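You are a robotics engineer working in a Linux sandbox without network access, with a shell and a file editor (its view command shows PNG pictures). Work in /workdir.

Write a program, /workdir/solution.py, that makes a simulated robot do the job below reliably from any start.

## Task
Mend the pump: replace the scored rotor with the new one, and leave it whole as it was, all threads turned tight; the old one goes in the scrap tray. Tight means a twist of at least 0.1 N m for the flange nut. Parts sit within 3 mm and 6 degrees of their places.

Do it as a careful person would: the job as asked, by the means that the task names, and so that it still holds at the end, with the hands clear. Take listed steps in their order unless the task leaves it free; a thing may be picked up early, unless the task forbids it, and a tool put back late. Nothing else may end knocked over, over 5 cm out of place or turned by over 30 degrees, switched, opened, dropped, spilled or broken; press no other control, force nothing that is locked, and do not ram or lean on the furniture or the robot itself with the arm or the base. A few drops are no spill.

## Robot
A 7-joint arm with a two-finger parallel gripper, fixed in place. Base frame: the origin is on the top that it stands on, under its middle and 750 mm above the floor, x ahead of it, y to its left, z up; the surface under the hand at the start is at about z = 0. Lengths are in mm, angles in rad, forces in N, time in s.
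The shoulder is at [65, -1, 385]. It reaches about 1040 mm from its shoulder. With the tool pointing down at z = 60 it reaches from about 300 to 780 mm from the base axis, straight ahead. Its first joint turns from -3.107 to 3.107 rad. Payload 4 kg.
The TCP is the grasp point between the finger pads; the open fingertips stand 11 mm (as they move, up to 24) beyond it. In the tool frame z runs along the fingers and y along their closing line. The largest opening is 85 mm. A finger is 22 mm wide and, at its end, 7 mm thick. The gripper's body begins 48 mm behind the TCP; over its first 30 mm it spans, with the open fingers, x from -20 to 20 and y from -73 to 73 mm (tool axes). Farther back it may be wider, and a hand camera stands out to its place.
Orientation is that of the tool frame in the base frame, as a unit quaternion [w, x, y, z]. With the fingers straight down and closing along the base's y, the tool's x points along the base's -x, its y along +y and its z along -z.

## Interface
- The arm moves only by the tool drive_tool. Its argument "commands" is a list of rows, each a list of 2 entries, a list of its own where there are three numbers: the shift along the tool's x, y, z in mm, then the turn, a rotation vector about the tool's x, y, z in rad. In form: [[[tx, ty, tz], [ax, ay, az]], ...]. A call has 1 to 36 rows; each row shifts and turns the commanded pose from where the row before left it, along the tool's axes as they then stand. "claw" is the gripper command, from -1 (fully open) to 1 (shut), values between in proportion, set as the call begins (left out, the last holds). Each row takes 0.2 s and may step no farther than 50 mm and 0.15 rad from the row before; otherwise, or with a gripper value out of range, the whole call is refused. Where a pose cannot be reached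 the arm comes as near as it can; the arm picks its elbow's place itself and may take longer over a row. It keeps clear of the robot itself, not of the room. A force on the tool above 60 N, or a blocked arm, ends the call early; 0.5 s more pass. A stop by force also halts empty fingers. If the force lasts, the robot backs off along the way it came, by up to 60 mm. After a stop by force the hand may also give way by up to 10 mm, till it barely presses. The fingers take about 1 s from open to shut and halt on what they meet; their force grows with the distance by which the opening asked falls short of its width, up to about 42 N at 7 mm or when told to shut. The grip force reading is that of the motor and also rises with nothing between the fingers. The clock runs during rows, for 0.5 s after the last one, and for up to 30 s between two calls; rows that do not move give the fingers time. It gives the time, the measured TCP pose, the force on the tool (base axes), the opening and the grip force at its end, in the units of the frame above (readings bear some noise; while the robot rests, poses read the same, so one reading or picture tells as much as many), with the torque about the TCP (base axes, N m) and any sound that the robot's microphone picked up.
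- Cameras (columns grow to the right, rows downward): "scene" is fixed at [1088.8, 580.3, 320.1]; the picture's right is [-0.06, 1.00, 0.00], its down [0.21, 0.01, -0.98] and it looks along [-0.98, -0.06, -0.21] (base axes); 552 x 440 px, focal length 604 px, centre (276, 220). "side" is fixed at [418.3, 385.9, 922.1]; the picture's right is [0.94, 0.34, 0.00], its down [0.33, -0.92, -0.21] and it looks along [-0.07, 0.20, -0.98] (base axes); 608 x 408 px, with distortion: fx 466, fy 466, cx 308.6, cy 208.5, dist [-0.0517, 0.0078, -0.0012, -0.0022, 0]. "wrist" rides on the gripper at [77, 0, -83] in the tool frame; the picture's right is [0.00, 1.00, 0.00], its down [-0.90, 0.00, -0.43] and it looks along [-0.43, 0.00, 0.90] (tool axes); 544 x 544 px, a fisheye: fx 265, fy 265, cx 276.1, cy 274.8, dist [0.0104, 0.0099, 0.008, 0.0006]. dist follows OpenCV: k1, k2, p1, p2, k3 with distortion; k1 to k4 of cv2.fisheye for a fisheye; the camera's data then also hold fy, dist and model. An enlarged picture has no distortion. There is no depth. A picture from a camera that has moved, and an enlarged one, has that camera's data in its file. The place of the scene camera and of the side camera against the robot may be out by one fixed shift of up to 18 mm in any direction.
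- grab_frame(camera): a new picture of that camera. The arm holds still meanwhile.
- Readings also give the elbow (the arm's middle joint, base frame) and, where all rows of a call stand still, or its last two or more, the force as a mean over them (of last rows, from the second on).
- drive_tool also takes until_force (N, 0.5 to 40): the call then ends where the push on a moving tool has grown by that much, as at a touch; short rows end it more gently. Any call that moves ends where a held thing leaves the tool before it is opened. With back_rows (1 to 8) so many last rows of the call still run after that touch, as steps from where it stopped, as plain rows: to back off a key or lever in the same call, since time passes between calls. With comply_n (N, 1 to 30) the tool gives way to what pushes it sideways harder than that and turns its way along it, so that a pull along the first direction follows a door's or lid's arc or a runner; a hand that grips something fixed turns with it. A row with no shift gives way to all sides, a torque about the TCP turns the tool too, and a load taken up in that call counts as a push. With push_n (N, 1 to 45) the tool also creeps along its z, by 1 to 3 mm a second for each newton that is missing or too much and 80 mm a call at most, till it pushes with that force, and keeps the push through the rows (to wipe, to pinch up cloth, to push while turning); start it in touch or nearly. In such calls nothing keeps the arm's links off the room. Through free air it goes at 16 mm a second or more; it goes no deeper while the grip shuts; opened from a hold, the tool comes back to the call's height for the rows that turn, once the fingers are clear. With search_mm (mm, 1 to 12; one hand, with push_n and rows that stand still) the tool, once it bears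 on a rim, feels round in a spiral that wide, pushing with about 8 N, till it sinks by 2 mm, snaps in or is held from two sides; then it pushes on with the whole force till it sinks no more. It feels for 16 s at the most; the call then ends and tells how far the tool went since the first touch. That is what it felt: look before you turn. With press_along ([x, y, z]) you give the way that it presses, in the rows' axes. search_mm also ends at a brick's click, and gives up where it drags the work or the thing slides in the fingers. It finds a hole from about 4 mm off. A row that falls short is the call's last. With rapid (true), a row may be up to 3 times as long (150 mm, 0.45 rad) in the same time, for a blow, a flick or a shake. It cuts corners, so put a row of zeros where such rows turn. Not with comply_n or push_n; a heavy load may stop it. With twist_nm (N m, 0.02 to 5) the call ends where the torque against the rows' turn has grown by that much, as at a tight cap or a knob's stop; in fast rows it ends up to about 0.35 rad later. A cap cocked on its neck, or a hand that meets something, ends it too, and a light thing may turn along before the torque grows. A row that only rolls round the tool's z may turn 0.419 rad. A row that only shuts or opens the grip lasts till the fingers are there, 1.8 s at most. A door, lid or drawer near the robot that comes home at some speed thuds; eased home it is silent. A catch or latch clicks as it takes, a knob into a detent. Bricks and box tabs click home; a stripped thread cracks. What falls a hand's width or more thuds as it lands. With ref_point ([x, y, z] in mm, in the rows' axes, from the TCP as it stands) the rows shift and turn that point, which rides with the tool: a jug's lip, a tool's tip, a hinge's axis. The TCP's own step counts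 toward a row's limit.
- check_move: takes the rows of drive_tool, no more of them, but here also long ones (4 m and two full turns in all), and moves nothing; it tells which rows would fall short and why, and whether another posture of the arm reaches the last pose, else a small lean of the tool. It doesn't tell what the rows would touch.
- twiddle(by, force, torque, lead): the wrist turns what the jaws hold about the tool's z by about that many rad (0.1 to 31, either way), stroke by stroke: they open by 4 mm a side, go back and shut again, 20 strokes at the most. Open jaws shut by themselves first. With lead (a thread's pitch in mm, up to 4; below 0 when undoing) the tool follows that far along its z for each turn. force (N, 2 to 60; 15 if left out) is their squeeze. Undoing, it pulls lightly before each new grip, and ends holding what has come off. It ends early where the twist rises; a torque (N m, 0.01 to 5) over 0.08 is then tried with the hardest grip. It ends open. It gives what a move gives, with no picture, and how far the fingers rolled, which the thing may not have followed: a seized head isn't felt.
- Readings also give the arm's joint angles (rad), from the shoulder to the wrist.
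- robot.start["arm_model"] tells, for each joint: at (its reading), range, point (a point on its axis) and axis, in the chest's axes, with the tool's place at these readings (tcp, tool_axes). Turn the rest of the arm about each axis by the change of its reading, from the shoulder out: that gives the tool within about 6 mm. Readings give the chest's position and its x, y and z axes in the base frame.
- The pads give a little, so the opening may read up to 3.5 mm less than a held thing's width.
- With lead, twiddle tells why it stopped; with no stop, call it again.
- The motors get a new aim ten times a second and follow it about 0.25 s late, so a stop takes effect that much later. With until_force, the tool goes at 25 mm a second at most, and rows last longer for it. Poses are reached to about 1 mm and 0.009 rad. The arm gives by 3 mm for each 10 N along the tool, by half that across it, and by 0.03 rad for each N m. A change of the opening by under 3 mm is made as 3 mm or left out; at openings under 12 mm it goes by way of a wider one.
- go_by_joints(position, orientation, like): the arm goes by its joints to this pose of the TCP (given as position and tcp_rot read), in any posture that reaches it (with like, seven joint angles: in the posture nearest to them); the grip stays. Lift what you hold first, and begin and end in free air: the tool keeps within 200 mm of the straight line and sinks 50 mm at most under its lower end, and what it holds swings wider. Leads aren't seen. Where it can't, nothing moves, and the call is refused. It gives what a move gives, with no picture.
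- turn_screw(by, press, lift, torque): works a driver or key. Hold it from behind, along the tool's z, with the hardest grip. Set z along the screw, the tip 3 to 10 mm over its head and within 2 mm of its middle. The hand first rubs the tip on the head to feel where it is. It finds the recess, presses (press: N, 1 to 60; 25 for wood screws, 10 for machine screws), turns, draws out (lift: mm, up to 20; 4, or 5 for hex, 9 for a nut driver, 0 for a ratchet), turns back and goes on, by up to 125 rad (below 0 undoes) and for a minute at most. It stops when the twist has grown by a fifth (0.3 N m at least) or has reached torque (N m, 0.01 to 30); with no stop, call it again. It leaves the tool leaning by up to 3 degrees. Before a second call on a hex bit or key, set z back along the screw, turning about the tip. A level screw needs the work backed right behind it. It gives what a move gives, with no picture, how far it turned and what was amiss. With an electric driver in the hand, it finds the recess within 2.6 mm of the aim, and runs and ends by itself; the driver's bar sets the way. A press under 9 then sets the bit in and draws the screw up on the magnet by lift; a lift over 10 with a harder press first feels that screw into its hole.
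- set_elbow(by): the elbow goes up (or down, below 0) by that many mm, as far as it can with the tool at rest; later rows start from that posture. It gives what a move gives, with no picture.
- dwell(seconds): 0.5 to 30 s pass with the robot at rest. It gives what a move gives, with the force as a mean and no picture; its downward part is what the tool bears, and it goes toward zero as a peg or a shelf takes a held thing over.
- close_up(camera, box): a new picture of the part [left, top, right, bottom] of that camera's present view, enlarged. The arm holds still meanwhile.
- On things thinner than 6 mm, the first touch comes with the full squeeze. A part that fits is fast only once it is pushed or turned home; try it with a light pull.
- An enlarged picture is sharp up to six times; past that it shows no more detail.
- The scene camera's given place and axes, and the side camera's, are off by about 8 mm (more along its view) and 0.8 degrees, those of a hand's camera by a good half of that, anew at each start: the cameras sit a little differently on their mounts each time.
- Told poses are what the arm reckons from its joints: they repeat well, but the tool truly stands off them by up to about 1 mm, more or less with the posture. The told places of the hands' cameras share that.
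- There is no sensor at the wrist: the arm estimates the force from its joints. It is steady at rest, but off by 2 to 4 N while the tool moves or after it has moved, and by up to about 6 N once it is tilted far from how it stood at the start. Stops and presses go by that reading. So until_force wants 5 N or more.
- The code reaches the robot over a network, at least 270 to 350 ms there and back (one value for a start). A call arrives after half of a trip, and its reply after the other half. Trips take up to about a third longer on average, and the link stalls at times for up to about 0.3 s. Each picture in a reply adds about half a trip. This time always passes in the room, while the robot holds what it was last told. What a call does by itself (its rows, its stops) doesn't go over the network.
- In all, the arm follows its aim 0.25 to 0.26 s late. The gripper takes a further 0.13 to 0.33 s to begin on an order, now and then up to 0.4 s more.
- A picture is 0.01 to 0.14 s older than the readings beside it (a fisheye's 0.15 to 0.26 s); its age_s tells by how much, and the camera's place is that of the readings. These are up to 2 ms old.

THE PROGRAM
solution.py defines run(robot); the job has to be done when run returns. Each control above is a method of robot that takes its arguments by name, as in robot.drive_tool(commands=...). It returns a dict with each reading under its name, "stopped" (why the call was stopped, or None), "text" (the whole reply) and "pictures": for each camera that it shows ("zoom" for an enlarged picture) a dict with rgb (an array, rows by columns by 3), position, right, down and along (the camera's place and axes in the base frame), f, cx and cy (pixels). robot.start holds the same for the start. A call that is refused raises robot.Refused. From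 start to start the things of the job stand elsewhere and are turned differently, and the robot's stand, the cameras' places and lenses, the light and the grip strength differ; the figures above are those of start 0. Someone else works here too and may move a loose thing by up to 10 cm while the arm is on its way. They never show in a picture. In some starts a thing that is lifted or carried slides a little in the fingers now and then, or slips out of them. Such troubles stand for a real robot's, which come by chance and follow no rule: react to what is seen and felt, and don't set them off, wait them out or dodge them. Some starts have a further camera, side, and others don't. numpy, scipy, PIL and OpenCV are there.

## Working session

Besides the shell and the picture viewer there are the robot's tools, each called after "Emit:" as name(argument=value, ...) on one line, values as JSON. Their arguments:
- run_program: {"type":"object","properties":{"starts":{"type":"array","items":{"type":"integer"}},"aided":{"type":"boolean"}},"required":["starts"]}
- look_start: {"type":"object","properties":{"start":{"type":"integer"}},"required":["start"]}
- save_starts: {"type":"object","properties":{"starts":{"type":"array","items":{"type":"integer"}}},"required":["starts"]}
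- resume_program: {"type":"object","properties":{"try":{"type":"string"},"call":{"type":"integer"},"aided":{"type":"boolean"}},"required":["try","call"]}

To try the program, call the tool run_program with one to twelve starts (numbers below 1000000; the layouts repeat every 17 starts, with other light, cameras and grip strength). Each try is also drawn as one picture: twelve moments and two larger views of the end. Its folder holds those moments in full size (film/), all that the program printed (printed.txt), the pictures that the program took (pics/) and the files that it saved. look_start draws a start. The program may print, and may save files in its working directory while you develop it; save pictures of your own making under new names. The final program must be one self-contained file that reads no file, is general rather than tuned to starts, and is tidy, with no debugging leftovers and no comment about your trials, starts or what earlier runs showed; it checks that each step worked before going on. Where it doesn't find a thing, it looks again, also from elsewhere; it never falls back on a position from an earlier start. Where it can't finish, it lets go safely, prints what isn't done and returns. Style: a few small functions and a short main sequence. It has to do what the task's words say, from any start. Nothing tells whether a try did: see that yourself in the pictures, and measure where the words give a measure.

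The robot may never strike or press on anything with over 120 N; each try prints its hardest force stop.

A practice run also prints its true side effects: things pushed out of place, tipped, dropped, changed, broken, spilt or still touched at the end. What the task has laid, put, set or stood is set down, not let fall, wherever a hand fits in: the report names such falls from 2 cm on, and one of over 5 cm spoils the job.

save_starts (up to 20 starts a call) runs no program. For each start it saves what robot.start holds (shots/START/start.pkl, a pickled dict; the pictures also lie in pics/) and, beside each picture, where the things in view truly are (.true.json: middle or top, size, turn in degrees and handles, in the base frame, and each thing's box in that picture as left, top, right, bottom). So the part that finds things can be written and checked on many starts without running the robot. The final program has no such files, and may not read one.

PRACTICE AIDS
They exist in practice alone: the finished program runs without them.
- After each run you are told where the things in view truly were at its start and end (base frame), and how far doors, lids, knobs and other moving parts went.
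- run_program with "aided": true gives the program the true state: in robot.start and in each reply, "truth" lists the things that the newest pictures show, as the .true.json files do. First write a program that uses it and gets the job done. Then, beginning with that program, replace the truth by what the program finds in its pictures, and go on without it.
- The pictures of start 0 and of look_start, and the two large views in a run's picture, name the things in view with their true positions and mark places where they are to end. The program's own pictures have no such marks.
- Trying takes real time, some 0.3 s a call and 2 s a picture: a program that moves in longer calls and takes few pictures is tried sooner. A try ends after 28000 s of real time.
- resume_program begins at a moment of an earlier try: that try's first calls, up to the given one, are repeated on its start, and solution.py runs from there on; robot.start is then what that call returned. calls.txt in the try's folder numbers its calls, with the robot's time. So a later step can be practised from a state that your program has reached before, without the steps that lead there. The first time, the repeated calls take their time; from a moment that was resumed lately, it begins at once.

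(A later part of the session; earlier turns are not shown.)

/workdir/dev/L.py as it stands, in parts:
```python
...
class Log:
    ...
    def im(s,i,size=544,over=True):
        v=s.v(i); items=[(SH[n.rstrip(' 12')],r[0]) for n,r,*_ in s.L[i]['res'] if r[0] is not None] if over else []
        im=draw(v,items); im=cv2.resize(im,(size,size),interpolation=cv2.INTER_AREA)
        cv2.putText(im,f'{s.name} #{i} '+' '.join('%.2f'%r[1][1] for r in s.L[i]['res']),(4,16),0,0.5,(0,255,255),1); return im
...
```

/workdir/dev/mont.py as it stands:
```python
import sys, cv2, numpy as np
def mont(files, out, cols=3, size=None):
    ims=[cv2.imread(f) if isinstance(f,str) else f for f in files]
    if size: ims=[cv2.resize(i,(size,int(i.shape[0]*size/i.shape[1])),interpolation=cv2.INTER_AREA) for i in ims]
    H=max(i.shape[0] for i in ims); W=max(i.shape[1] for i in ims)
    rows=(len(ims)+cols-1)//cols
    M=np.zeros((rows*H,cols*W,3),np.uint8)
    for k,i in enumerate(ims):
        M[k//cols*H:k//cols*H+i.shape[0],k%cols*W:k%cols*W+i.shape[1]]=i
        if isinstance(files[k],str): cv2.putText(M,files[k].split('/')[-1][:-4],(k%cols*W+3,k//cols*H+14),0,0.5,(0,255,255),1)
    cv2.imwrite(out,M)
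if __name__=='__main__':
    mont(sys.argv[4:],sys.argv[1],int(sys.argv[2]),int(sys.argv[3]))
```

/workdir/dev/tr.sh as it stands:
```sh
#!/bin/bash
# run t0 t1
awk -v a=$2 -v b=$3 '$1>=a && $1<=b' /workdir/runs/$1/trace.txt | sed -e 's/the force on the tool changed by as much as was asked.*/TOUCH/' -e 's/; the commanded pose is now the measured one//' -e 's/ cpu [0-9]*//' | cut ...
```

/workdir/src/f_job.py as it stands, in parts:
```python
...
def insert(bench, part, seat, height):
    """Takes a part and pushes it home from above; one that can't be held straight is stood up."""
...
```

```bash
cd /workdir; dev/tr.sh 018_start0 660 1000 200; echo; dev/tr.sh 018_start0 1180 1480 200
```

```text
660   see cover [45, 46] n 16 [0.0 -0.0 36.0 y-179.8 t0.2] 0.74 call 190
671  hold cover [0.3 0.2 -35.7 y-90.4 t0.1] w 31.9 41.7 call 196
675  DROP cover [-0.4 -27.7 85.6 y-179.8 t0.0] call 198
676 !! cover: dropped on purpose
691   see cover [48, 49] n 63 [-6.6 -75.2 25.4 y-163.0 t151.8] 0.87 call 210
706   see cover [50, 51] n 16 [-6.4 -75.1 25.5 y-162.8 t150.9] 0.84 call 216
720    call 222 [-5.2 -63.4 61.6 y83.1 t0.1] F [-0.9, -0.1, 0.9] w 45.1 0.5 stopped in row 4: TOUCH
720 !! cover: the fingers met something on the way down
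734   see cover [53, 54] n 63 [-6.2 -75.7 25.5 y-162.9 t151.0] 0.89 call 230
748   see cover [55, 56] n 16 [-6.2 -75.6 25.5 y-162.9 t151.2] 0.84 call 236
760    call 242 [-5.2 -76.2 55.1 y-97.1 t0.3] F [0.4, -0.6, 0.0] w 45.1 0.3 stopped in row 8: TOUCH
760 !! cover: the fingers met something on the way down
770   see cover [58, 59] n 63 [-6.0 -75.9 25.5 y16.9 t151.6] 0.89 call 250
784   see cover [60, 61] n 16 [-6.0 -75.8 25.4 y-163.0 t151.1] 0.85 call 256
800    call 262 [-19.9 -67.1 59.1 y113.5 t17.3] F [0.6, -0.9, 1.9] w 45.1 0.2 stopped in row 4: TOUCH
800 !! cover: the fingers met something on the way down
817   see cover [63, 64] n 63 [-3.9 -78.4 25.1 y16.4 t152.6] 0.89 call 271
831   see cover [65, 66] n 16 [-3.8 -78.1 24.7 y-163.4 t152.0] 0.85 call 277
846    call 283 [-1.5 -78.9 53.0 y75.2 t17.2] F [0.1, -0.8, 0.2] w 45.1 0.0 stopped in row 6: TOUCH
846 !! cover: the fingers met something on the way down
861   see cover [68, 69] n 63 [-3.5 -78.6 24.9 y16.7 t152.4] 0.89 call 291
875   see cover [70, 71] n 16 [-3.6 -78.5 24.8 y16.8 t152.0] 0.86 call 297
894    call 304 [-21.4 -86.2 47.5 y165.9 t31.4] F [0.9, -0.8, 0.9] w 45.1 0.2 stopped in row 7: TOUCH
894 !! cover: the fingers met something on the way down
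912   see cover [73, 74] n 63 [0.0 -83.9 2.6 y6.2 t4.5] 0.79 call 313
928   see cover [75, 76] n 16 [0.0 -83.7 2.2 y-173.7 t4.4] 0.89 call 319
941  hold cover [-0.5 0.2 -36.1 y-90.1 t0.2] w 31.9 41.9 call 326
954    call 331 [-22.1 -195.8 35.4 y-90.0 t0.2] F [0.3, 0.4, -1.6] w 31.9 42.0 stopped in row 11: TOUCH
965   see cover [78, 79] n 16 [-22.2 -195.3 -0.8 y0.1 t0.1] 0.90 call 339
965 DONE take_off call 339
974   see scored rotor [80, 81] n 6 [-0.1 0.4 13.0 y59.4 t0.1] 0.76 call 345
989  hold scored rotor [-23.1 0.1 -55.0 y40.3 t28.5] w 13.9 42.1 call 352
993  DROP scored rotor [69.3 4.4 59.7 y59.4 t0.1] call 354
995 !! scored rotor: dropped on purpose

1185  hold new rotor [-0.2 -0.2 -56.6 y150.1 t0.1] w 13.9 41.6 call 450
1190  DROP new rotor [-84.5 27.8 59.9 y59.6 t0.0] call 452
1191 !! new rotor: dropped on purpose
1206   see new rotor [105, 106] n 51 [-50.9 45.6 31.6 y-94.3 t107.3] 0.24 call 464
1206   see new rotor [105, 106] n 115 [-55.6 -25.4 10.2 y55.8 t63.5] 0.27 call 464
1249   see new rotor [107, 108] n 6 None 0.00 call 474
1258   see new rotor [110] n 39 [-218.6 5.4 40.5 y-11.0 t102.0] 0.42 call 480
1262   see new rotor [111] n 39 [-45.2 53.5 -28.0 y-57.1 t97.8] 0.35 call 482
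1266   see new rotor [112] n 39 [-130.7 91.6 27.9 y31.4 t104.2] 0.64 call 484
1279   see new rotor [113, 114] n 6 [-130.0 94.9 23.7 y27.8 t107.2] 0.66 call 491
1284   see outer ring [115] n 7 [-3.0 0.4 35.0 y0.2 t0.0] 0.81 call 494
1292   see new rotor [116, 117] n 6 [-130.1 94.6 24.1 y-98.6 t106.9] 0.67 call 500
1304    call 506 [-117.0 112.8 52.9 y-125.1 t0.2] F [-0.6, 0.1, 1.6] w 26.8 1.2 stopped in row 8: TOUCH
1304 !! new rotor: the fingers met something on the way down
1316   see new rotor [119, 120] n 51 [-131.1 94.3 23.1 y53.6 t105.4] 0.54 call 514
1316   see new rotor [119, 120] n 115 [-131.1 94.3 23.1 y53.6 t105.1] 0.53 call 514
1355   see new rotor [121, 122] n 6 [-130.5 94.2 24.1 y54.3 t107.0] 0.66 call 520
1360   see outer ring [123] n 7 [-2.9 0.3 35.0 y-51.3 t0.0] 0.82 call 523
1368   see new rotor [124, 125] n 6 [-130.6 93.8 25.1 y27.6 t106.9] 0.68 call 529
1382    call 535 [-107.0 102.0 55.9 y46.6 t31.5] F [-0.7, 1.5, 0.3] w 27.1 0.0 stopped in row 5: TOUCH
1382 !! new rotor: the fingers met something on the way down
1397   see new rotor [127, 128] n 51 [-130.3 95.3 22.3 y29.1 t105.2] 0.54 call 543
1397   see new rotor [127, 128] n 115 [-130.3 95.3 22.3 y29.1 t105.2] 0.54 call 543
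1434   see new rotor [129, 130] n 6 [-129.7 95.0 24.5 y-99.0 t107.0] 0.68 call 549
1439   see outer ring [131] n 7 [-3.0 0.4 35.0 y-51.3 t0.0] 0.84 call 552
1448   see new rotor [132, 133] n 6 [-129.8 95.2 24.2 y-99.0 t107.0] 0.66 call 558
1459    call 564 [-125.7 111.5 59.2 y-121.6 t18.0] F [-1.4, 0.6, -0.4] w 26.8 0.0 stopped in row 6: TOUCH
1459 !! new rotor: the fingers met something on the way down
1471   see new rotor [135, 136] n 51 [-129.0 96.5 23.3 y31.2 t105.1] 0.55 call 572
1471   see new rotor [135, 136] n 115 [-129.0 96.5 23.3 y31.4 t105.0] 0.55 call 572
```

```bash
cd /workdir; dev/tr.sh 018_start1 600 900 200; echo; dev/tr.sh 018_start3 1030 1480 200
```

```text
610    call 170 [50.4 0.1 86.9 y-160.5 t0.3] F [0.0, 1.5, 1.0] w 12.9 44.9 it has come off its thread and is still held ['fingers rolled: -11.519']
611  hold nut 2 [-0.0 -0.0 -28.1 y90.0 t0.1] w 12.9 44.9 call 171
614   see nut 2 [43] n 18 [49.9 0.6 63.8 y-70.6 t0.4] 0.93 call 174
614   grasp [0.5 -0.5 -29.2 y89.9 t0.5]
622  DROP nut 2 [77.9 -83.1 63.7 y31.0 t0.5] call 175
624 !! nut 2: dropped on purpose
634   see nut 2 [44, 45] n 50 [124.3 -75.3 -0.5 y-0.4 t0.3] 0.76 call 184
656   see nut 2 [46, 47] n 8 [124.4 -74.7 -1.6 y60.0 t0.4] 0.84 call 190
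656 DONE take_off call 190
664   see cover [48, 49] n 16 [-0.2 -0.0 36.1 y0.2 t0.1] 0.80 call 196
674  hold cover [-0.3 -0.4 -35.0 y90.2 t0.3] w 32.0 45.0 call 202
678  DROP cover [-5.7 -28.5 85.4 y0.1 t0.1] call 204
680 !! cover: dropped on purpose
693   see cover [51, 52] n 63 [-0.0 0.4 35.5 y-179.9 t179.9] 0.57 call 216
693   see cover [51, 52] n 241 [-0.0 0.4 35.5 y0.1 t179.9] 0.58 call 216
730   see cover [53, 54] n 16 [-0.0 0.5 35.5 y-179.9 t179.6] 0.67 call 222
746    call 228 [0.8 -14.4 60.8 y90.0 t31.3] F [1.1, -0.1, 3.1] w 45.2 0.1 stopped in row 8: TOUCH
746 !! cover: the fingers met something on the way down
761   see cover [56, 57] n 63 [-0.1 0.2 35.7 y-180.0 t179.7] 0.65 call 236
775   see cover [58, 59] n 16 [-0.0 0.3 35.6 y-180.0 t179.5] 0.68 call 242
790    call 248 [-4.1 -4.2 59.9 y46.2 t17.2] F [0.9, 1.6, 2.5] w 45.2 0.7 stopped in row 8: TOUCH
790 !! cover: the fingers met something on the way down
803   see cover [61, 62] n 63 [-0.0 0.3 35.5 y179.9 t179.8] 0.65 call 256
817   see cover [63, 64] n 16 [-0.1 0.1 35.8 y-180.0 t179.3] 0.68 call 262
834    call 268 [4.1 -3.3 60.3 y133.4 t16.9] F [1.5, 0.5, 4.0] w 45.2 0.7 stopped in row 8: TOUCH
834 !! cover: the fingers met something on the way down
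850   see cover [66, 67] n 63 [-0.0 0.5 35.5 y-180.0 t179.9] 0.65 call 276
863   see cover [68, 69] n 16 [-0.1 0.3 35.3 y-180.0 t179.8] 0.68 call 282
875    call 288 [-3.9 5.1 60.3 y-44.5 t17.1] F [0.7, 0.0, 2.1] w 45.2 0.0 stopped in row 8: TOUCH
875 !! cover: the fingers met something on the way down
886   see cover [71, 72] n 63 [0.1 0.3 35.9 y-0.0 t179.5] 0.65 call 296
900   see cover [73, 74] n 16 [-0.0 0.4 35.5 y-179.9 t179.7] 0.65 call 302

1039  hold new rotor [-0.2 0.2 -56.9 y-150.1 t0.1] w 14.0 43.1 call 366
1040  DROP new rotor [-160.6 105.1 15.8 y113.3 t0.2] call 367
1042 !! new rotor: dropped on purpose
1052   see new rotor [86, 87] n 51 [-162.6 105.1 3.4 y162.3 t35.3] 0.73 call 376
1068   see new rotor [88, 89] n 6 [-162.6 105.3 3.5 y162.1 t35.4] 0.76 call 382
1073   see outer ring [90] n 7 [-2.8 0.3 35.0 y-52.0 t0.0] 0.82 call 385
1081   see new rotor [91, 92] n 6 [-162.7 104.6 4.4 y162.0 t35.6] 0.74 call 391
1096 !! new rotor: the fingers missed it
1107   see new rotor [94, 95] n 51 [-162.5 104.9 3.9 y162.5 t35.0] 0.73 call 407
1122   see new rotor [96, 97] n 6 [-162.4 105.1 3.9 y162.2 t35.3] 0.76 call 413
1127   see outer ring [98] n 7 [-2.8 0.1 35.0 y-0.5 t0.0] 0.79 call 416
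1136   see new rotor [99, 100] n 6 [-162.3 104.9 4.0 y162.4 t35.3] 0.79 call 422
1150 !! new rotor: the fingers missed it
1161   see new rotor [102, 103] n 51 [-162.0 105.2 3.6 y162.7 t35.0] 0.73 call 438
1177   see new rotor [104, 105] n 6 [-162.0 105.0 3.7 y162.6 t35.2] 0.79 call 444
1182   see outer ring [106] n 7 [-2.8 0.4 35.0 y-0.6 t0.0] 0.83 call 447
1190   see new rotor [107, 108] n 6 [-162.2 105.5 3.0 y162.6 t35.0] 0.74 call 453
1205 !! new rotor: the fingers missed it
1216   see new rotor [110, 111] n 51 [-161.8 105.4 3.2 y162.9 t35.0] 0.74 call 469
1230   see new rotor [112, 113] n 6 [-161.9 105.2 4.0 y162.9 t35.2] 0.75 call 475
1235   see outer ring [114] n 7 [-2.9 0.3 35.0 y-0.6 t0.0] 0.84 call 478
1244   see new rotor [115, 116] n 6 [-161.9 104.6 4.6 y162.7 t35.4] 0.75 call 484
1257  hold new rotor [9.7 -0.9 -51.0 y-125.0 t35.3] w 14.0 42.4 call 491
1270    call 496 [-126.5 -131.2 55.8 y9.2 t0.1] F [-1.0, 2.4, -0.2] w 14.0 42.9 stopped in row 10: TOUCH
1282   see new rotor [118, 119] n 6 [-119.4 -129.4 3.5 y-101.9 t35.4] 0.82 call 504
1288   see outer ring [120] n 7 [-2.7 0.3 35.0 y-52.0 t0.0] 0.82 call 507
1297   see new rotor [121, 122] n 6 [-119.1 -129.1 3.2 y-101.9 t35.4] 0.80 call 513
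1304    call 517 [-158.7 -147.1 135.6 y-74.0 t24.6] F [-1.5, 2.7, -0.1] w 28.1 0.1 None ['out of reach, approached as far as the arm can: row 7 (row 7: joint 4 at its end (1 is at the shoulder); short
1304 !! new rotor: the arm fell short
1315   see new rotor [124, 125] n 51 [-119.1 -129.1 2.8 y-156.4 t35.4] 0.77 call 524
1330   see new rotor [126, 127] n 6 [-119.2 -129.5 3.6 y-101.9 t35.4] 0.82 call 530
1335   see outer ring [128] n 7 [-2.6 0.3 35.0 y-0.5 t0.0] 0.83 call 533
1344   see new rotor [129, 130] n 6 [-119.1 -129.4 3.5 y-101.8 t35.4] 0.82 call 539
1352    call 543 [-159.9 -147.2 135.7 y-120.7 t26.9] F [-1.2, 2.9, -0.2] w 27.2 0.0 None ['out of reach, approached as far as the arm can: row 9 (row 9: joint 4 at its end (1 is at the shoulder); shor
1352 !! new rotor: the arm fell short
1362   see new rotor [132, 133] n 51 [-119.1 -129.5 3.5 y-101.9 t35.4] 0.76 call 550
1377   see new rotor [134, 135] n 6 [-119.2 -129.3 3.5 y-101.9 t35.4] 0.82 call 556
1383   see outer ring [136] n 7 [-2.5 0.3 35.0 y-52.0 t0.0] 0.83 call 559
1391   see new rotor [137, 138] n 6 [-119.2 -129.3 3.6 y-101.9 t35.4] 0.80 call 565
1400    call 569 [-157.7 -145.8 135.1 y-29.6 t24.4] F [-0.7, 1.6, 1.9] w 27.2 0.1 None ['out of reach, approached as far as the arm can: row 12 (row 12: joint 4 at its end (1 is at the shoulder); shor
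1400 !! new rotor: the arm fell short
1411   see new rotor [140, 141] n 51 [-119.0 -129.1 3.2 y-156.6 t35.4] 0.78 call 576
1427   see new rotor [142, 143] n 6 [-119.2 -129.6 4.0 y-156.5 t35.4] 0.80 call 582
1432   see outer ring [144] n 7 [-2.6 0.2 35.0 y-0.5 t0.0] 0.82 call 585
1441   see new rotor [145, 146] n 6 [-119.2 -129.4 3.4 y-101.9 t35.4] 0.81 call 591
1453    call 595 [-163.2 -148.5 135.2 y132.0 t29.6] F [-0.8, 2.0, 0.8] w 26.8 0.0 None ['out of reach, approached as far as the arm can: row 32 (row 32: joint 4, 7 at its end (1 is at the shoulder); s
1454    call 596 [-162.9 -148.3 135.2 y131.9 t29.5] F [-0.8, 2.0, 0.8] w 26.8 0.0 None ['out of reach, approached as far as the arm can: row 1 (row 1: joint 4, 7 at its end (1 is at the shoulder); sho
1456    call 597 [-163.0 -148.6 135.1 y132.2 t29.5] F [-0.8, 2.3, 0.2] w 26.8 0.2 None ['out of reach, approached as far as the arm can: row 1 (row 1: joint 4, 7 at its end (1 is at the shoulder); sho
1456 !! new rotor: the arm fell short
1456 !! Stopped: the new rotor did not get to its place. Not done: fit the new rotor, fit the cover, tighten the nuts.
1459    call 598 [-162.3 -148.4 210.1 y132.3 t29.5] F [0.2, 1.5, 0.9] w 26.8 0.0 None ["out of reach, approached as far as the arm can: row 3 (row 3: the arm would meet the robot's body; short by 9.0 
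1459 !! The hand is not clear: the arm fell short
```

```bash
cd /workdir; for r in runs/01[4-8]*; do grep -B3 -A3 "slipped out" $r/trace.txt | sed -e "s|^|$(basename $r) |" | sed -e 's/ cpu [0-9]*//' | cut -c1-260; done
```

```text
014_start14 642   see new rotor [60, 61] n 3 [-218.0 199.3 0.3 y72.9 t0.4] 0.78 0s call 195
014_start14 652  hold new rotor [0.5 0.3 -57.4 y150.0 t0.0] w 14.0 30.4 call 201
014_start14 656    call 203 [-170.5 156.2 118.4 y-92.9 t0.1] F [0.5, -1.1, -1.7] w 0.0 24.3 stopped in row 5: the held thing left the tool; the commanded pose is now the measured one []
014_start14 656 !! new rotor: it slipped out of the fingers
014_start14 665   see new rotor [63, 64] n 3 [-181.6 156.1 54.3 y80.9 t4.2] 0.18 0s call 211
014_start14 675   see new rotor [65, 66] n 480 [-101.8 175.0 3.7 y171.0 t106.7] 0.40 2s call 219
014_start14 675   see new rotor [65, 66] n 3015 [-189.0 146.5 61.2 y82.1 t115.8] 0.24 10s call 219
015_start14 286   see nut 1 [29] n 15 [-49.7 0.2 64.2 y-31.6 t0.4] 0.95 0s call 78
015_start14 286   grasp [0.3 -0.2 -27.2 y89.8 t0.4]
015_start14 295    call 79 [-74.9 -80.0 91.4 y-34.5 t0.2] F [0.7, -0.2, -0.1] w 0.0 23.1 stopped in row 35: the held thing left the tool; the commanded pose is now the measured one []
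015_start14 295 !! nut 1: it slipped out of the fingers
015_start14 301   see nut 1 [30, 31] n 4 None 0.00 0s call 84
015_start14 308   see nut 1 [32, 33] n 432 [-72.1 -74.5 -1.3 y10.7 t0.1] 0.79 6s call 89
015_start14 318   see nut 1 [34, 35] n 4 [-72.4 -74.2 -2.3 y70.5 t0.1] 0.88 0s call 93
016_start16 306   see nut 1 [36] n 18 [-50.4 -0.2 62.8 y-50.9 t0.1] 0.92 call 88
016_start16 306   grasp [0.5 -0.1 -26.9 y89.9 t0.0]
016_start16 313    call 89 [-71.3 -71.9 90.1 y-13.8 t0.3] F [-1.3, -0.1, 0.1] w 0.0 25.9 stopped in row 30: the held thing left the tool; the commanded pose is now the measured one []
016_start16 313 !! nut 1: it slipped out of the fingers
016_start16 320   see nut 1 [37, 38] n 8 None 0.00 call 94
016_start16 327   see nut 1 [39, 40] n 50 [-71.0 -67.1 -2.1 y-29.4 t0.2] 0.79 call 99
016_start16 345   see nut 1 [41, 42] n 8 [-70.9 -68.0 -0.3 y30.0 t0.7] 0.84 call 103
016_start16 --
016_start16 1129   see scrap tray [132, 133] n 16 [200.2 21.2 -5.6 y0.3 t2.9] 0.82 call 518
016_start16 1138  hold scored rotor [-23.4 0.1 -54.9 y-20.1 t28.9] w 14.1 33.9 call 524
016_start16 1140    call 525 [184.8 14.9 101.8 y22.6 t28.9] F [-1.3, -1.2, -1.5] w 0.0 26.4 stopped in row 5: the held thing left the tool; the commanded pose is now the measured one []
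016_start16 1140 !! scored rotor: it slipped out of the fingers
016_start16 1150   see scored rotor [135, 136] n 6 None 0.00 call 533
016_start16 1162   see scored rotor [137, 138] n 51 [190.9 19.0 4.9 y-60.7 t0.3] 0.66 call 542
016_start16 1175   see scored rotor [139, 140] n 6 [190.8 19.1 4.8 y-60.5 t0.4] 0.74 call 548
017_start13 366   see nut 1 [34] n 18 [-49.6 -0.5 63.7 y-61.3 t0.3] 0.92 call 119
017_start13 366   grasp [0.2 -0.1 -27.9 y90.0 t0.2]
017_start13 375    call 120 [-80.4 -85.6 92.0 y-67.4 t0.4] F [-0.4, -0.8, 2.0] w 0.0 16.6 stopped in row 36: the held thing left the tool; the commanded pose is now the measured one []
017_start13 375 !! nut 1: it slipped out of the fingers
017_start13 383   see nut 1 [35, 36] n 8 None 0.00 call 127
017_start13 394   see nut 1 [37, 38] n 50 [-77.7 -81.9 -0.8 y-23.6 t1.1] 0.80 call 134
017_start13 414   see nut 1 [39, 40] n 8 [-77.8 -82.2 -0.2 y36.9 t0.3] 0.88 call 140
017_start16 882   see nut 1 [79, 80] n 8 [-77.5 -98.8 -1.4 y120.0 t0.5] 0.84 call 333
017_start16 892  hold nut 1 [-0.5 0.2 -27.8 y-149.9 t0.1] w 12.8 33.5 call 339
017_start16 894    call 340 [-77.5 -99.7 88.2 y-90.1 t0.1] F [-0.5, -1.8, -1.3] w 0.0 26.6 stopped in row 7: the held thing left the tool; the commanded pose is now the measured one []
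017_start16 894 !! nut 1: it slipped out of the fingers
017_start16 902   see nut 1 [82, 83] n 8 None 0.00 call 347
017_start16 912   see nut 1 [84, 85] n 50 [-77.6 -97.3 -2.0 y-61.6 t0.7] 0.75 call 354
017_start16 933   see nut 1 [86, 87] n 8 [-77.8 -97.8 -1.1 y-61.1 t0.0] 0.86 call 360
017_start2 638   see cover [45, 46] n 16 [-0.2 -0.0 36.1 y-0.1 t0.2] 0.76 call 189
017_start2 648  hold cover [-0.5 -0.2 -35.9 y90.0 t0.3] w 32.0 44.9 call 195
017_start2 650    call 196 [-0.0 -0.5 121.8 y-90.1 t0.2] F [-0.2, 0.8, 0.5] w 0.0 5.9 stopped in row 6: the held thing left the tool; the commanded pose is now the measured one []
017_start2 650 !! cover: it slipped out of the fingers
017_start2 662   see cover [48, 49] n 16 [-14.2 -2.8 84.3 y113.0 t9.6] 0.25 call 206
017_start2 678   see cover [50, 51] n 61 [0.1 -0.2 44.1 y-0.4 t179.6] 0.68 call 217
017_start2 690   see cover [52, 53] n 16 [-0.2 -0.1 44.3 y-0.4 t179.8] 0.75 call 223
018_start8 651   see cover [43, 44] n 16 [-0.3 0.2 35.7 y0.2 t0.2] 0.80 call 186
018_start8 662  hold cover [0.1 0.3 -35.9 y89.7 t0.1] w 31.8 34.7 call 192
018_start8 664    call 193 [-0.9 0.0 121.6 y-89.6 t0.1] F [-0.8, -1.5, -1.3] w 0.0 13.1 stopped in row 5: the held thing left the tool; the commanded pose is now the measured one []
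018_start8 664 !! cover: it slipped out of the fingers
018_start8 679   see cover [46, 47] n 63 [-0.0 -0.3 36.2 y-0.3 t0.1] 0.70 call 204
018_start8 693   see cover [48, 49] n 16 [0.2 -0.2 36.3 y-0.3 t0.0] 0.78 call 210
018_start8 704  hold cover [-0.3 0.3 -35.3 y90.2 t0.2] w 31.8 35.2 call 216
```

```bash
cd /workdir; cat > /tmp/a.py <<'E'
import sys; sys.path.insert(0,'dev')
from L import *
a=Log('018_start0'); b=Log('018_start1'); c=Log('018_start3')
ims=[a.im(i,400) for i in (50,51,116,117)]+[a.im(118,400),b.im(53,400),c.im(91,400),c.im(92,400),c.im(93,400)]
cv2.imwrite('/tmp/m.png',np.vstack([np.hstack(ims[i:i+3]) for i in (0,3,6)]))
E
python3 /tmp/a.py
```

```text
(no output)
```

View /tmp/m.png

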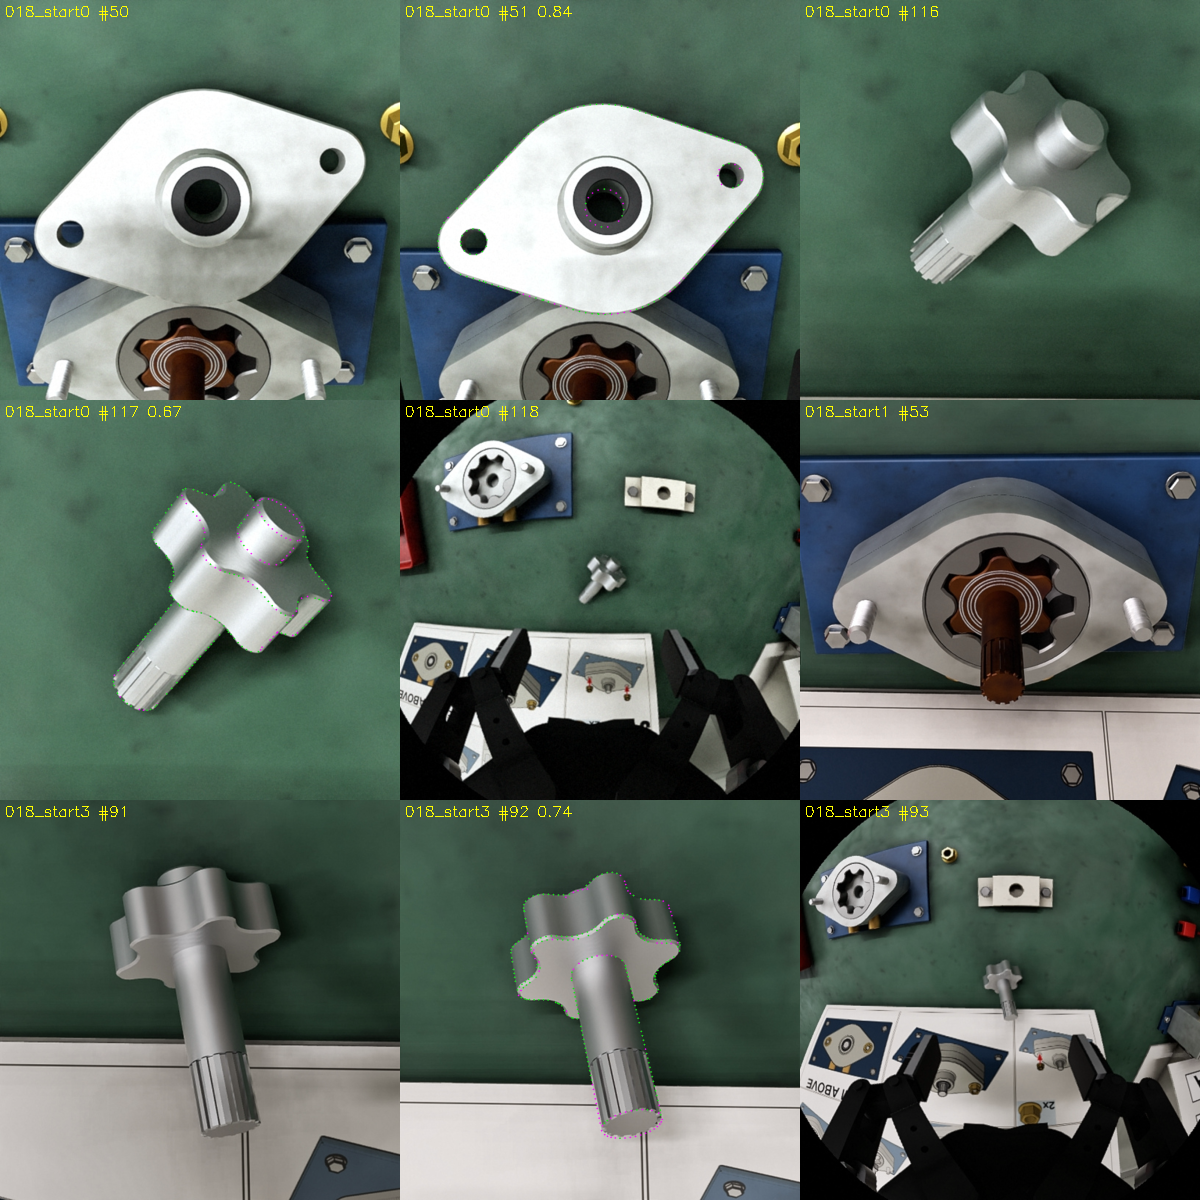

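```bash
cd /workdir; ls runs/018_start3; sed -n 390,402p runs/018_start3/calls.txt | cut -c1-400; echo; dev/tr.sh 018_start5 600 700 200; echo;  dev/tr.sh 018_start7 930 1130 200; echo; dev/tr.sh 018_start8 740 860 200; echo; dev/tr.sh 018_start10 740 910 200; echo; dev/tr.sh 018_start12 630 800 200
```

```text
calls.txt
film
film.png
log.pkl
pics
printed.txt
solution.py
trace.txt
390 1081.2 s dwell
391 1081.6 s close_up
392 1083.9 s dwell
393 1084.3 s grab_frame
394 1086.5 s drive_tool
395 1088.4 s drive_tool
396 1090.2 s drive_tool
397 1092.7 s drive_tool
398 1094.3 s drive_tool
399 1095.8 s drive_tool
400 1097.8 s drive_tool
401 1099.7 s drive_tool
402 1101.6 s drive_tool

616    call 167 [49.5 -1.3 85.4 y-161.4 t0.5] F [-1.5, 0.4, -0.9] w 12.8 34.3 it has come off its thread and is still held ['fingers rolled: -11.519']
617  hold nut 2 [-0.1 0.0 -28.0 y90.0 t0.0] w 12.8 34.5 call 168
620   see nut 2 [42] n 18 [49.2 -0.1 63.3 y-71.4 t0.2] 0.90 call 171
620   grasp [-0.3 -0.5 -27.6 y90.0 t0.4]
625  DROP nut 2 [62.5 -41.9 64.0 y164.3 t0.0] call 172
626 !! nut 2: dropped on purpose
640   see nut 2 [43, 44] n 50 [93.2 -6.1 10.2 y-103.8 t178.3] 0.76 call 181
662   see nut 2 [45, 46] n 8 [93.2 -6.2 10.7 y-103.6 t178.7] 0.81 call 187
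675  hold nut 2 [-4.1 -0.1 -21.1 y-50.6 t178.8] w 17.2 35.8 call 194
675 !! nut 2: there is no free table to set it on
675 !! nut 2: there is no free table to set it on
675 !! nut 2: there is no free table to set it on
675 !! nut 2: there is no free table to set it on
675 !! nut 2: there is no free table to set it on
675 !! nut 2: there is no free table to set it on
675 !! nut 2: there is no free table to set it on
675 !! Stopped: the nut 2 did not get to its place. Not done: take off the nuts, take off the cover, scrap the scored rotor, fit the new rotor, fit the cover, tighten the nuts.
675 !! The hand is not clear: there is no free table to set it on

940  hold new rotor [-0.8 -0.2 -56.9 y-90.0 t0.2] w 14.0 36.8 call 337
946  DROP new rotor [-11.7 -9.3 60.8 y-177.5 t0.1] call 339
948 !! new rotor: dropped on purpose
962   see new rotor [78, 79] n 51 [-7.4 29.2 55.9 y-16.0 t96.1] 0.31 call 351
962   see new rotor [78, 79] n 115 [22.6 21.9 53.5 y176.0 t84.7] 0.32 call 351
1005   see new rotor [80, 81] n 6 [-12.5 -23.3 59.1 y-117.5 t5.5] 0.17 call 361
1014   see new rotor [83] n 39 [-54.9 36.8 42.0 y-63.9 t97.9] 0.32 call 367
1018   see new rotor [84] n 39 [57.7 39.9 32.0 y-145.6 t113.6] 0.25 call 369
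1022   see new rotor [85] n 39 [-36.9 -154.1 26.1 y55.8 t93.8] 0.23 call 371
1026   see new rotor [86] n 39 [36.3 -163.5 44.5 y117.2 t109.0] 0.24 call 373
1030   see new rotor [87] n 39 [-218.2 3.8 39.1 y-0.7 t101.7] 0.34 call 375
1034   see new rotor [88] n 39 [101.6 212.8 21.7 y160.9 t97.7] 0.37 call 377
1043   see new rotor [90] n 39 [-9.4 11.0 13.9 y-36.3 t33.0] 0.25 call 382
1047   see new rotor [91] n 39 [0.2 12.6 56.5 y-22.2 t100.8] 0.31 call 384
1052   see new rotor [92] n 39 [-0.8 14.4 28.7 y-7.3 t97.5] 0.31 call 386
1056   see new rotor [93] n 39 [-41.6 -101.1 73.7 y-66.0 t105.2] 0.24 call 388
1060   see new rotor [94] n 39 [44.6 -98.7 31.4 y-131.4 t103.3] 0.28 call 390
1064   see new rotor [95] n 39 [-173.4 18.8 22.2 y-91.6 t105.6] 0.29 call 392
1072   see new rotor [97] n 39 [-62.9 22.7 54.9 y-57.7 t105.7] 0.27 call 397
1076   see new rotor [98] n 39 [8.8 -14.9 19.8 y31.8 t104.2] 0.25 call 399
1080   see new rotor [99] n 39 [-26.2 -127.8 14.7 y-133.1 t99.4] 0.28 call 401
1084   see new rotor [100] n 39 [43.2 -81.9 24.4 y-151.7 t112.8] 0.32 call 403
1088   see new rotor [101] n 39 [-135.5 8.4 19.8 y176.1 t100.5] 0.38 call 405
1092   see new rotor [102] n 39 [-52.6 131.9 92.4 y131.0 t119.0] 0.38 call 407
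1101   see new rotor [104] n 39 [-79.7 -72.1 105.6 y-25.4 t106.5] 0.23 call 412
1105   see new rotor [105] n 39 [-16.7 -22.1 38.6 y-59.9 t30.2] 0.29 call 414
1109   see new rotor [106] n 39 [75.3 -17.6 48.8 y166.3 t107.4] 0.28 call 416
1113   see new rotor [107] n 39 [-37.1 -87.0 30.3 y-54.9 t116.9] 0.20 call 418
1117   see new rotor [108] n 39 [18.9 -156.5 71.9 y-73.5 t106.2] 0.29 call 420
1121   see new rotor [109] n 39 [-227.6 4.5 12.7 y-3.0 t109.7] 0.28 call 422
1121 !! new rotor: it is nowhere to be seen

751  hold scored rotor [-23.2 0.5 -54.6 y34.4 t28.7] w 14.1 34.9 call 242
756  DROP scored rotor [40.8 4.6 60.7 y59.8 t0.0] call 244
757 !! scored rotor: dropped on purpose
776   see scored rotor [56, 57] n 51 [-18.2 9.7 7.6 y-34.9 t34.2] 0.20 call 256
776   see scored rotor [56, 57] n 115 [-3.6 -4.7 59.4 y50.0 t154.4] 0.21 call 256
819   see scored rotor [58, 59] n 6 None 0.00 call 266
828   see scored rotor [61] n 39 [-0.1 6.3 37.4 y-70.6 t30.7] 0.22 call 272
836   see scored rotor [63] n 39 [6.2 0.9 26.6 y-129.7 t23.3] 0.30 call 277
845   see scored rotor [65] n 39 [8.5 1.5 6.3 y-148.9 t33.1] 0.20 call 282
854   see scored rotor [67] n 39 [-19.3 -40.5 65.2 y52.5 t104.7] 0.30 call 287
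854 !! scored rotor: it is nowhere to be seen

747  hold scored rotor [-23.4 0.1 -54.7 y43.9 t28.9] w 13.5 31.6 call 259
750  DROP scored rotor [13.4 0.8 59.6 y59.7 t0.3] call 261
752 !! scored rotor: dropped on purpose
770   see scored rotor [70, 71] n 51 [-41.9 0.5 36.4 y-66.4 t112.5] 0.30 call 273
770   see scored rotor [70, 71] n 115 [8.0 11.3 38.6 y-146.0 t84.8] 0.63 call 273
806   see scored rotor [72, 73] n 6 [8.2 10.9 39.6 y-137.6 t84.6] 0.79 call 279
822 !! scored rotor: the fingers missed it
835   see scored rotor [75, 76] n 51 [8.1 11.7 39.2 y-138.2 t85.0] 0.61 call 295
848   see scored rotor [77, 78] n 6 [8.0 11.3 39.7 y-137.4 t84.7] 0.80 call 301
864 !! scored rotor: the fingers missed it
877   see scored rotor [80, 81] n 51 [8.0 12.0 39.0 y-138.1 t85.1] 0.63 call 317
889   see scored rotor [82, 83] n 6 [7.7 12.0 39.4 y24.4 t84.6] 0.80 call 323
905 !! scored rotor: the fingers missed it

632    call 169 [50.0 -0.7 85.8 y-172.2 t0.0] F [2.3, 0.9, -1.3] w 12.8 26.0 it has come off its thread and is still held ['fingers rolled: -11.519']
633  hold nut 2 [-0.1 -0.1 -28.1 y90.0 t0.0] w 12.8 25.2 call 170
636   see nut 2 [45] n 18 [49.7 -0.3 63.1 y-82.4 t0.4] 0.92 call 173
636   grasp [-0.2 -0.4 -28.2 y89.7 t0.4]
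640  DROP nut 2 [49.2 -36.7 64.1 y174.5 t0.2] call 174
641 !! nut 2: dropped on purpose
655   see nut 2 [46, 47] n 50 [47.1 -40.0 5.0 y-14.4 t0.3] 0.78 call 183
676   see nut 2 [48, 49] n 8 [47.2 -40.2 5.3 y45.5 t0.1] 0.87 call 189
690 !! nut 2: the fingers missed it
701   see nut 2 [51, 52] n 50 [48.5 -39.0 5.0 y-12.7 t0.2] 0.79 call 205
727   see nut 2 [53, 54] n 8 [48.5 -39.6 6.1 y-12.3 t0.3] 0.89 call 211
741 !! nut 2: the fingers missed it
752   see nut 2 [56, 57] n 50 [49.0 -38.6 4.8 y-12.5 t0.2] 0.80 call 227
774   see nut 2 [58, 59] n 8 [48.8 -38.7 4.6 y-12.1 t0.1] 0.90 call 233
788 !! nut 2: the fingers missed it
799   see nut 2 [61, 62] n 50 [49.0 -36.9 5.4 y-14.4 t0.3] 0.79 call 249
```

```bash
cd /workdir; cat > /tmp/a.py <<'E'
import sys; sys.path.insert(0,'dev')
from L import *
a=Log('018_start5'); b=Log('018_start7'); c=Log('018_start8'); d=Log('018_start10'); e=Log('018_start12')
ims=[a.im(46,400),b.im(78,400,False),b.im(79,400,False),c.im(56,400,False),c.im(57,400,False),d.im(72,400),d.im(73,400),e.im(48,400),e.im(49,400)]
cv2.imwrite('/tmp/m.png',np.vstack([np.hstack(ims[i:i+3]) for i in (0,3,6)]))
E
python3 /tmp/a.py; ls runs/018_start12/film runs/018_start12/pics | head -40
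```

```text
runs/018_start12/film:
00_0s.png
01_22s.png
02_42s.png
03_66s.png
04_84s.png
05_115s.png
06_203s.png
07_349s.png
08_412s.png
09_671s.png
10_815s.png
11_978s.png

runs/018_start12/pics:
000_scene.json
000_scene.png
000_side.json
000_side.png
000_wrist.json
000_wrist.png
003_wrist.json
003_wrist.png
006_zoom.json
006_zoom.png
008_zoom.json
008_zoom.png
011_zoom.json
011_zoom.png
013_zoom.json
013_zoom.png
016_zoom.json
016_zoom.png
018_zoom.json
018_zoom.png
022_wrist.json
022_wrist.png
029_zoom.json
029_zoom.png
034_zoom.json
```

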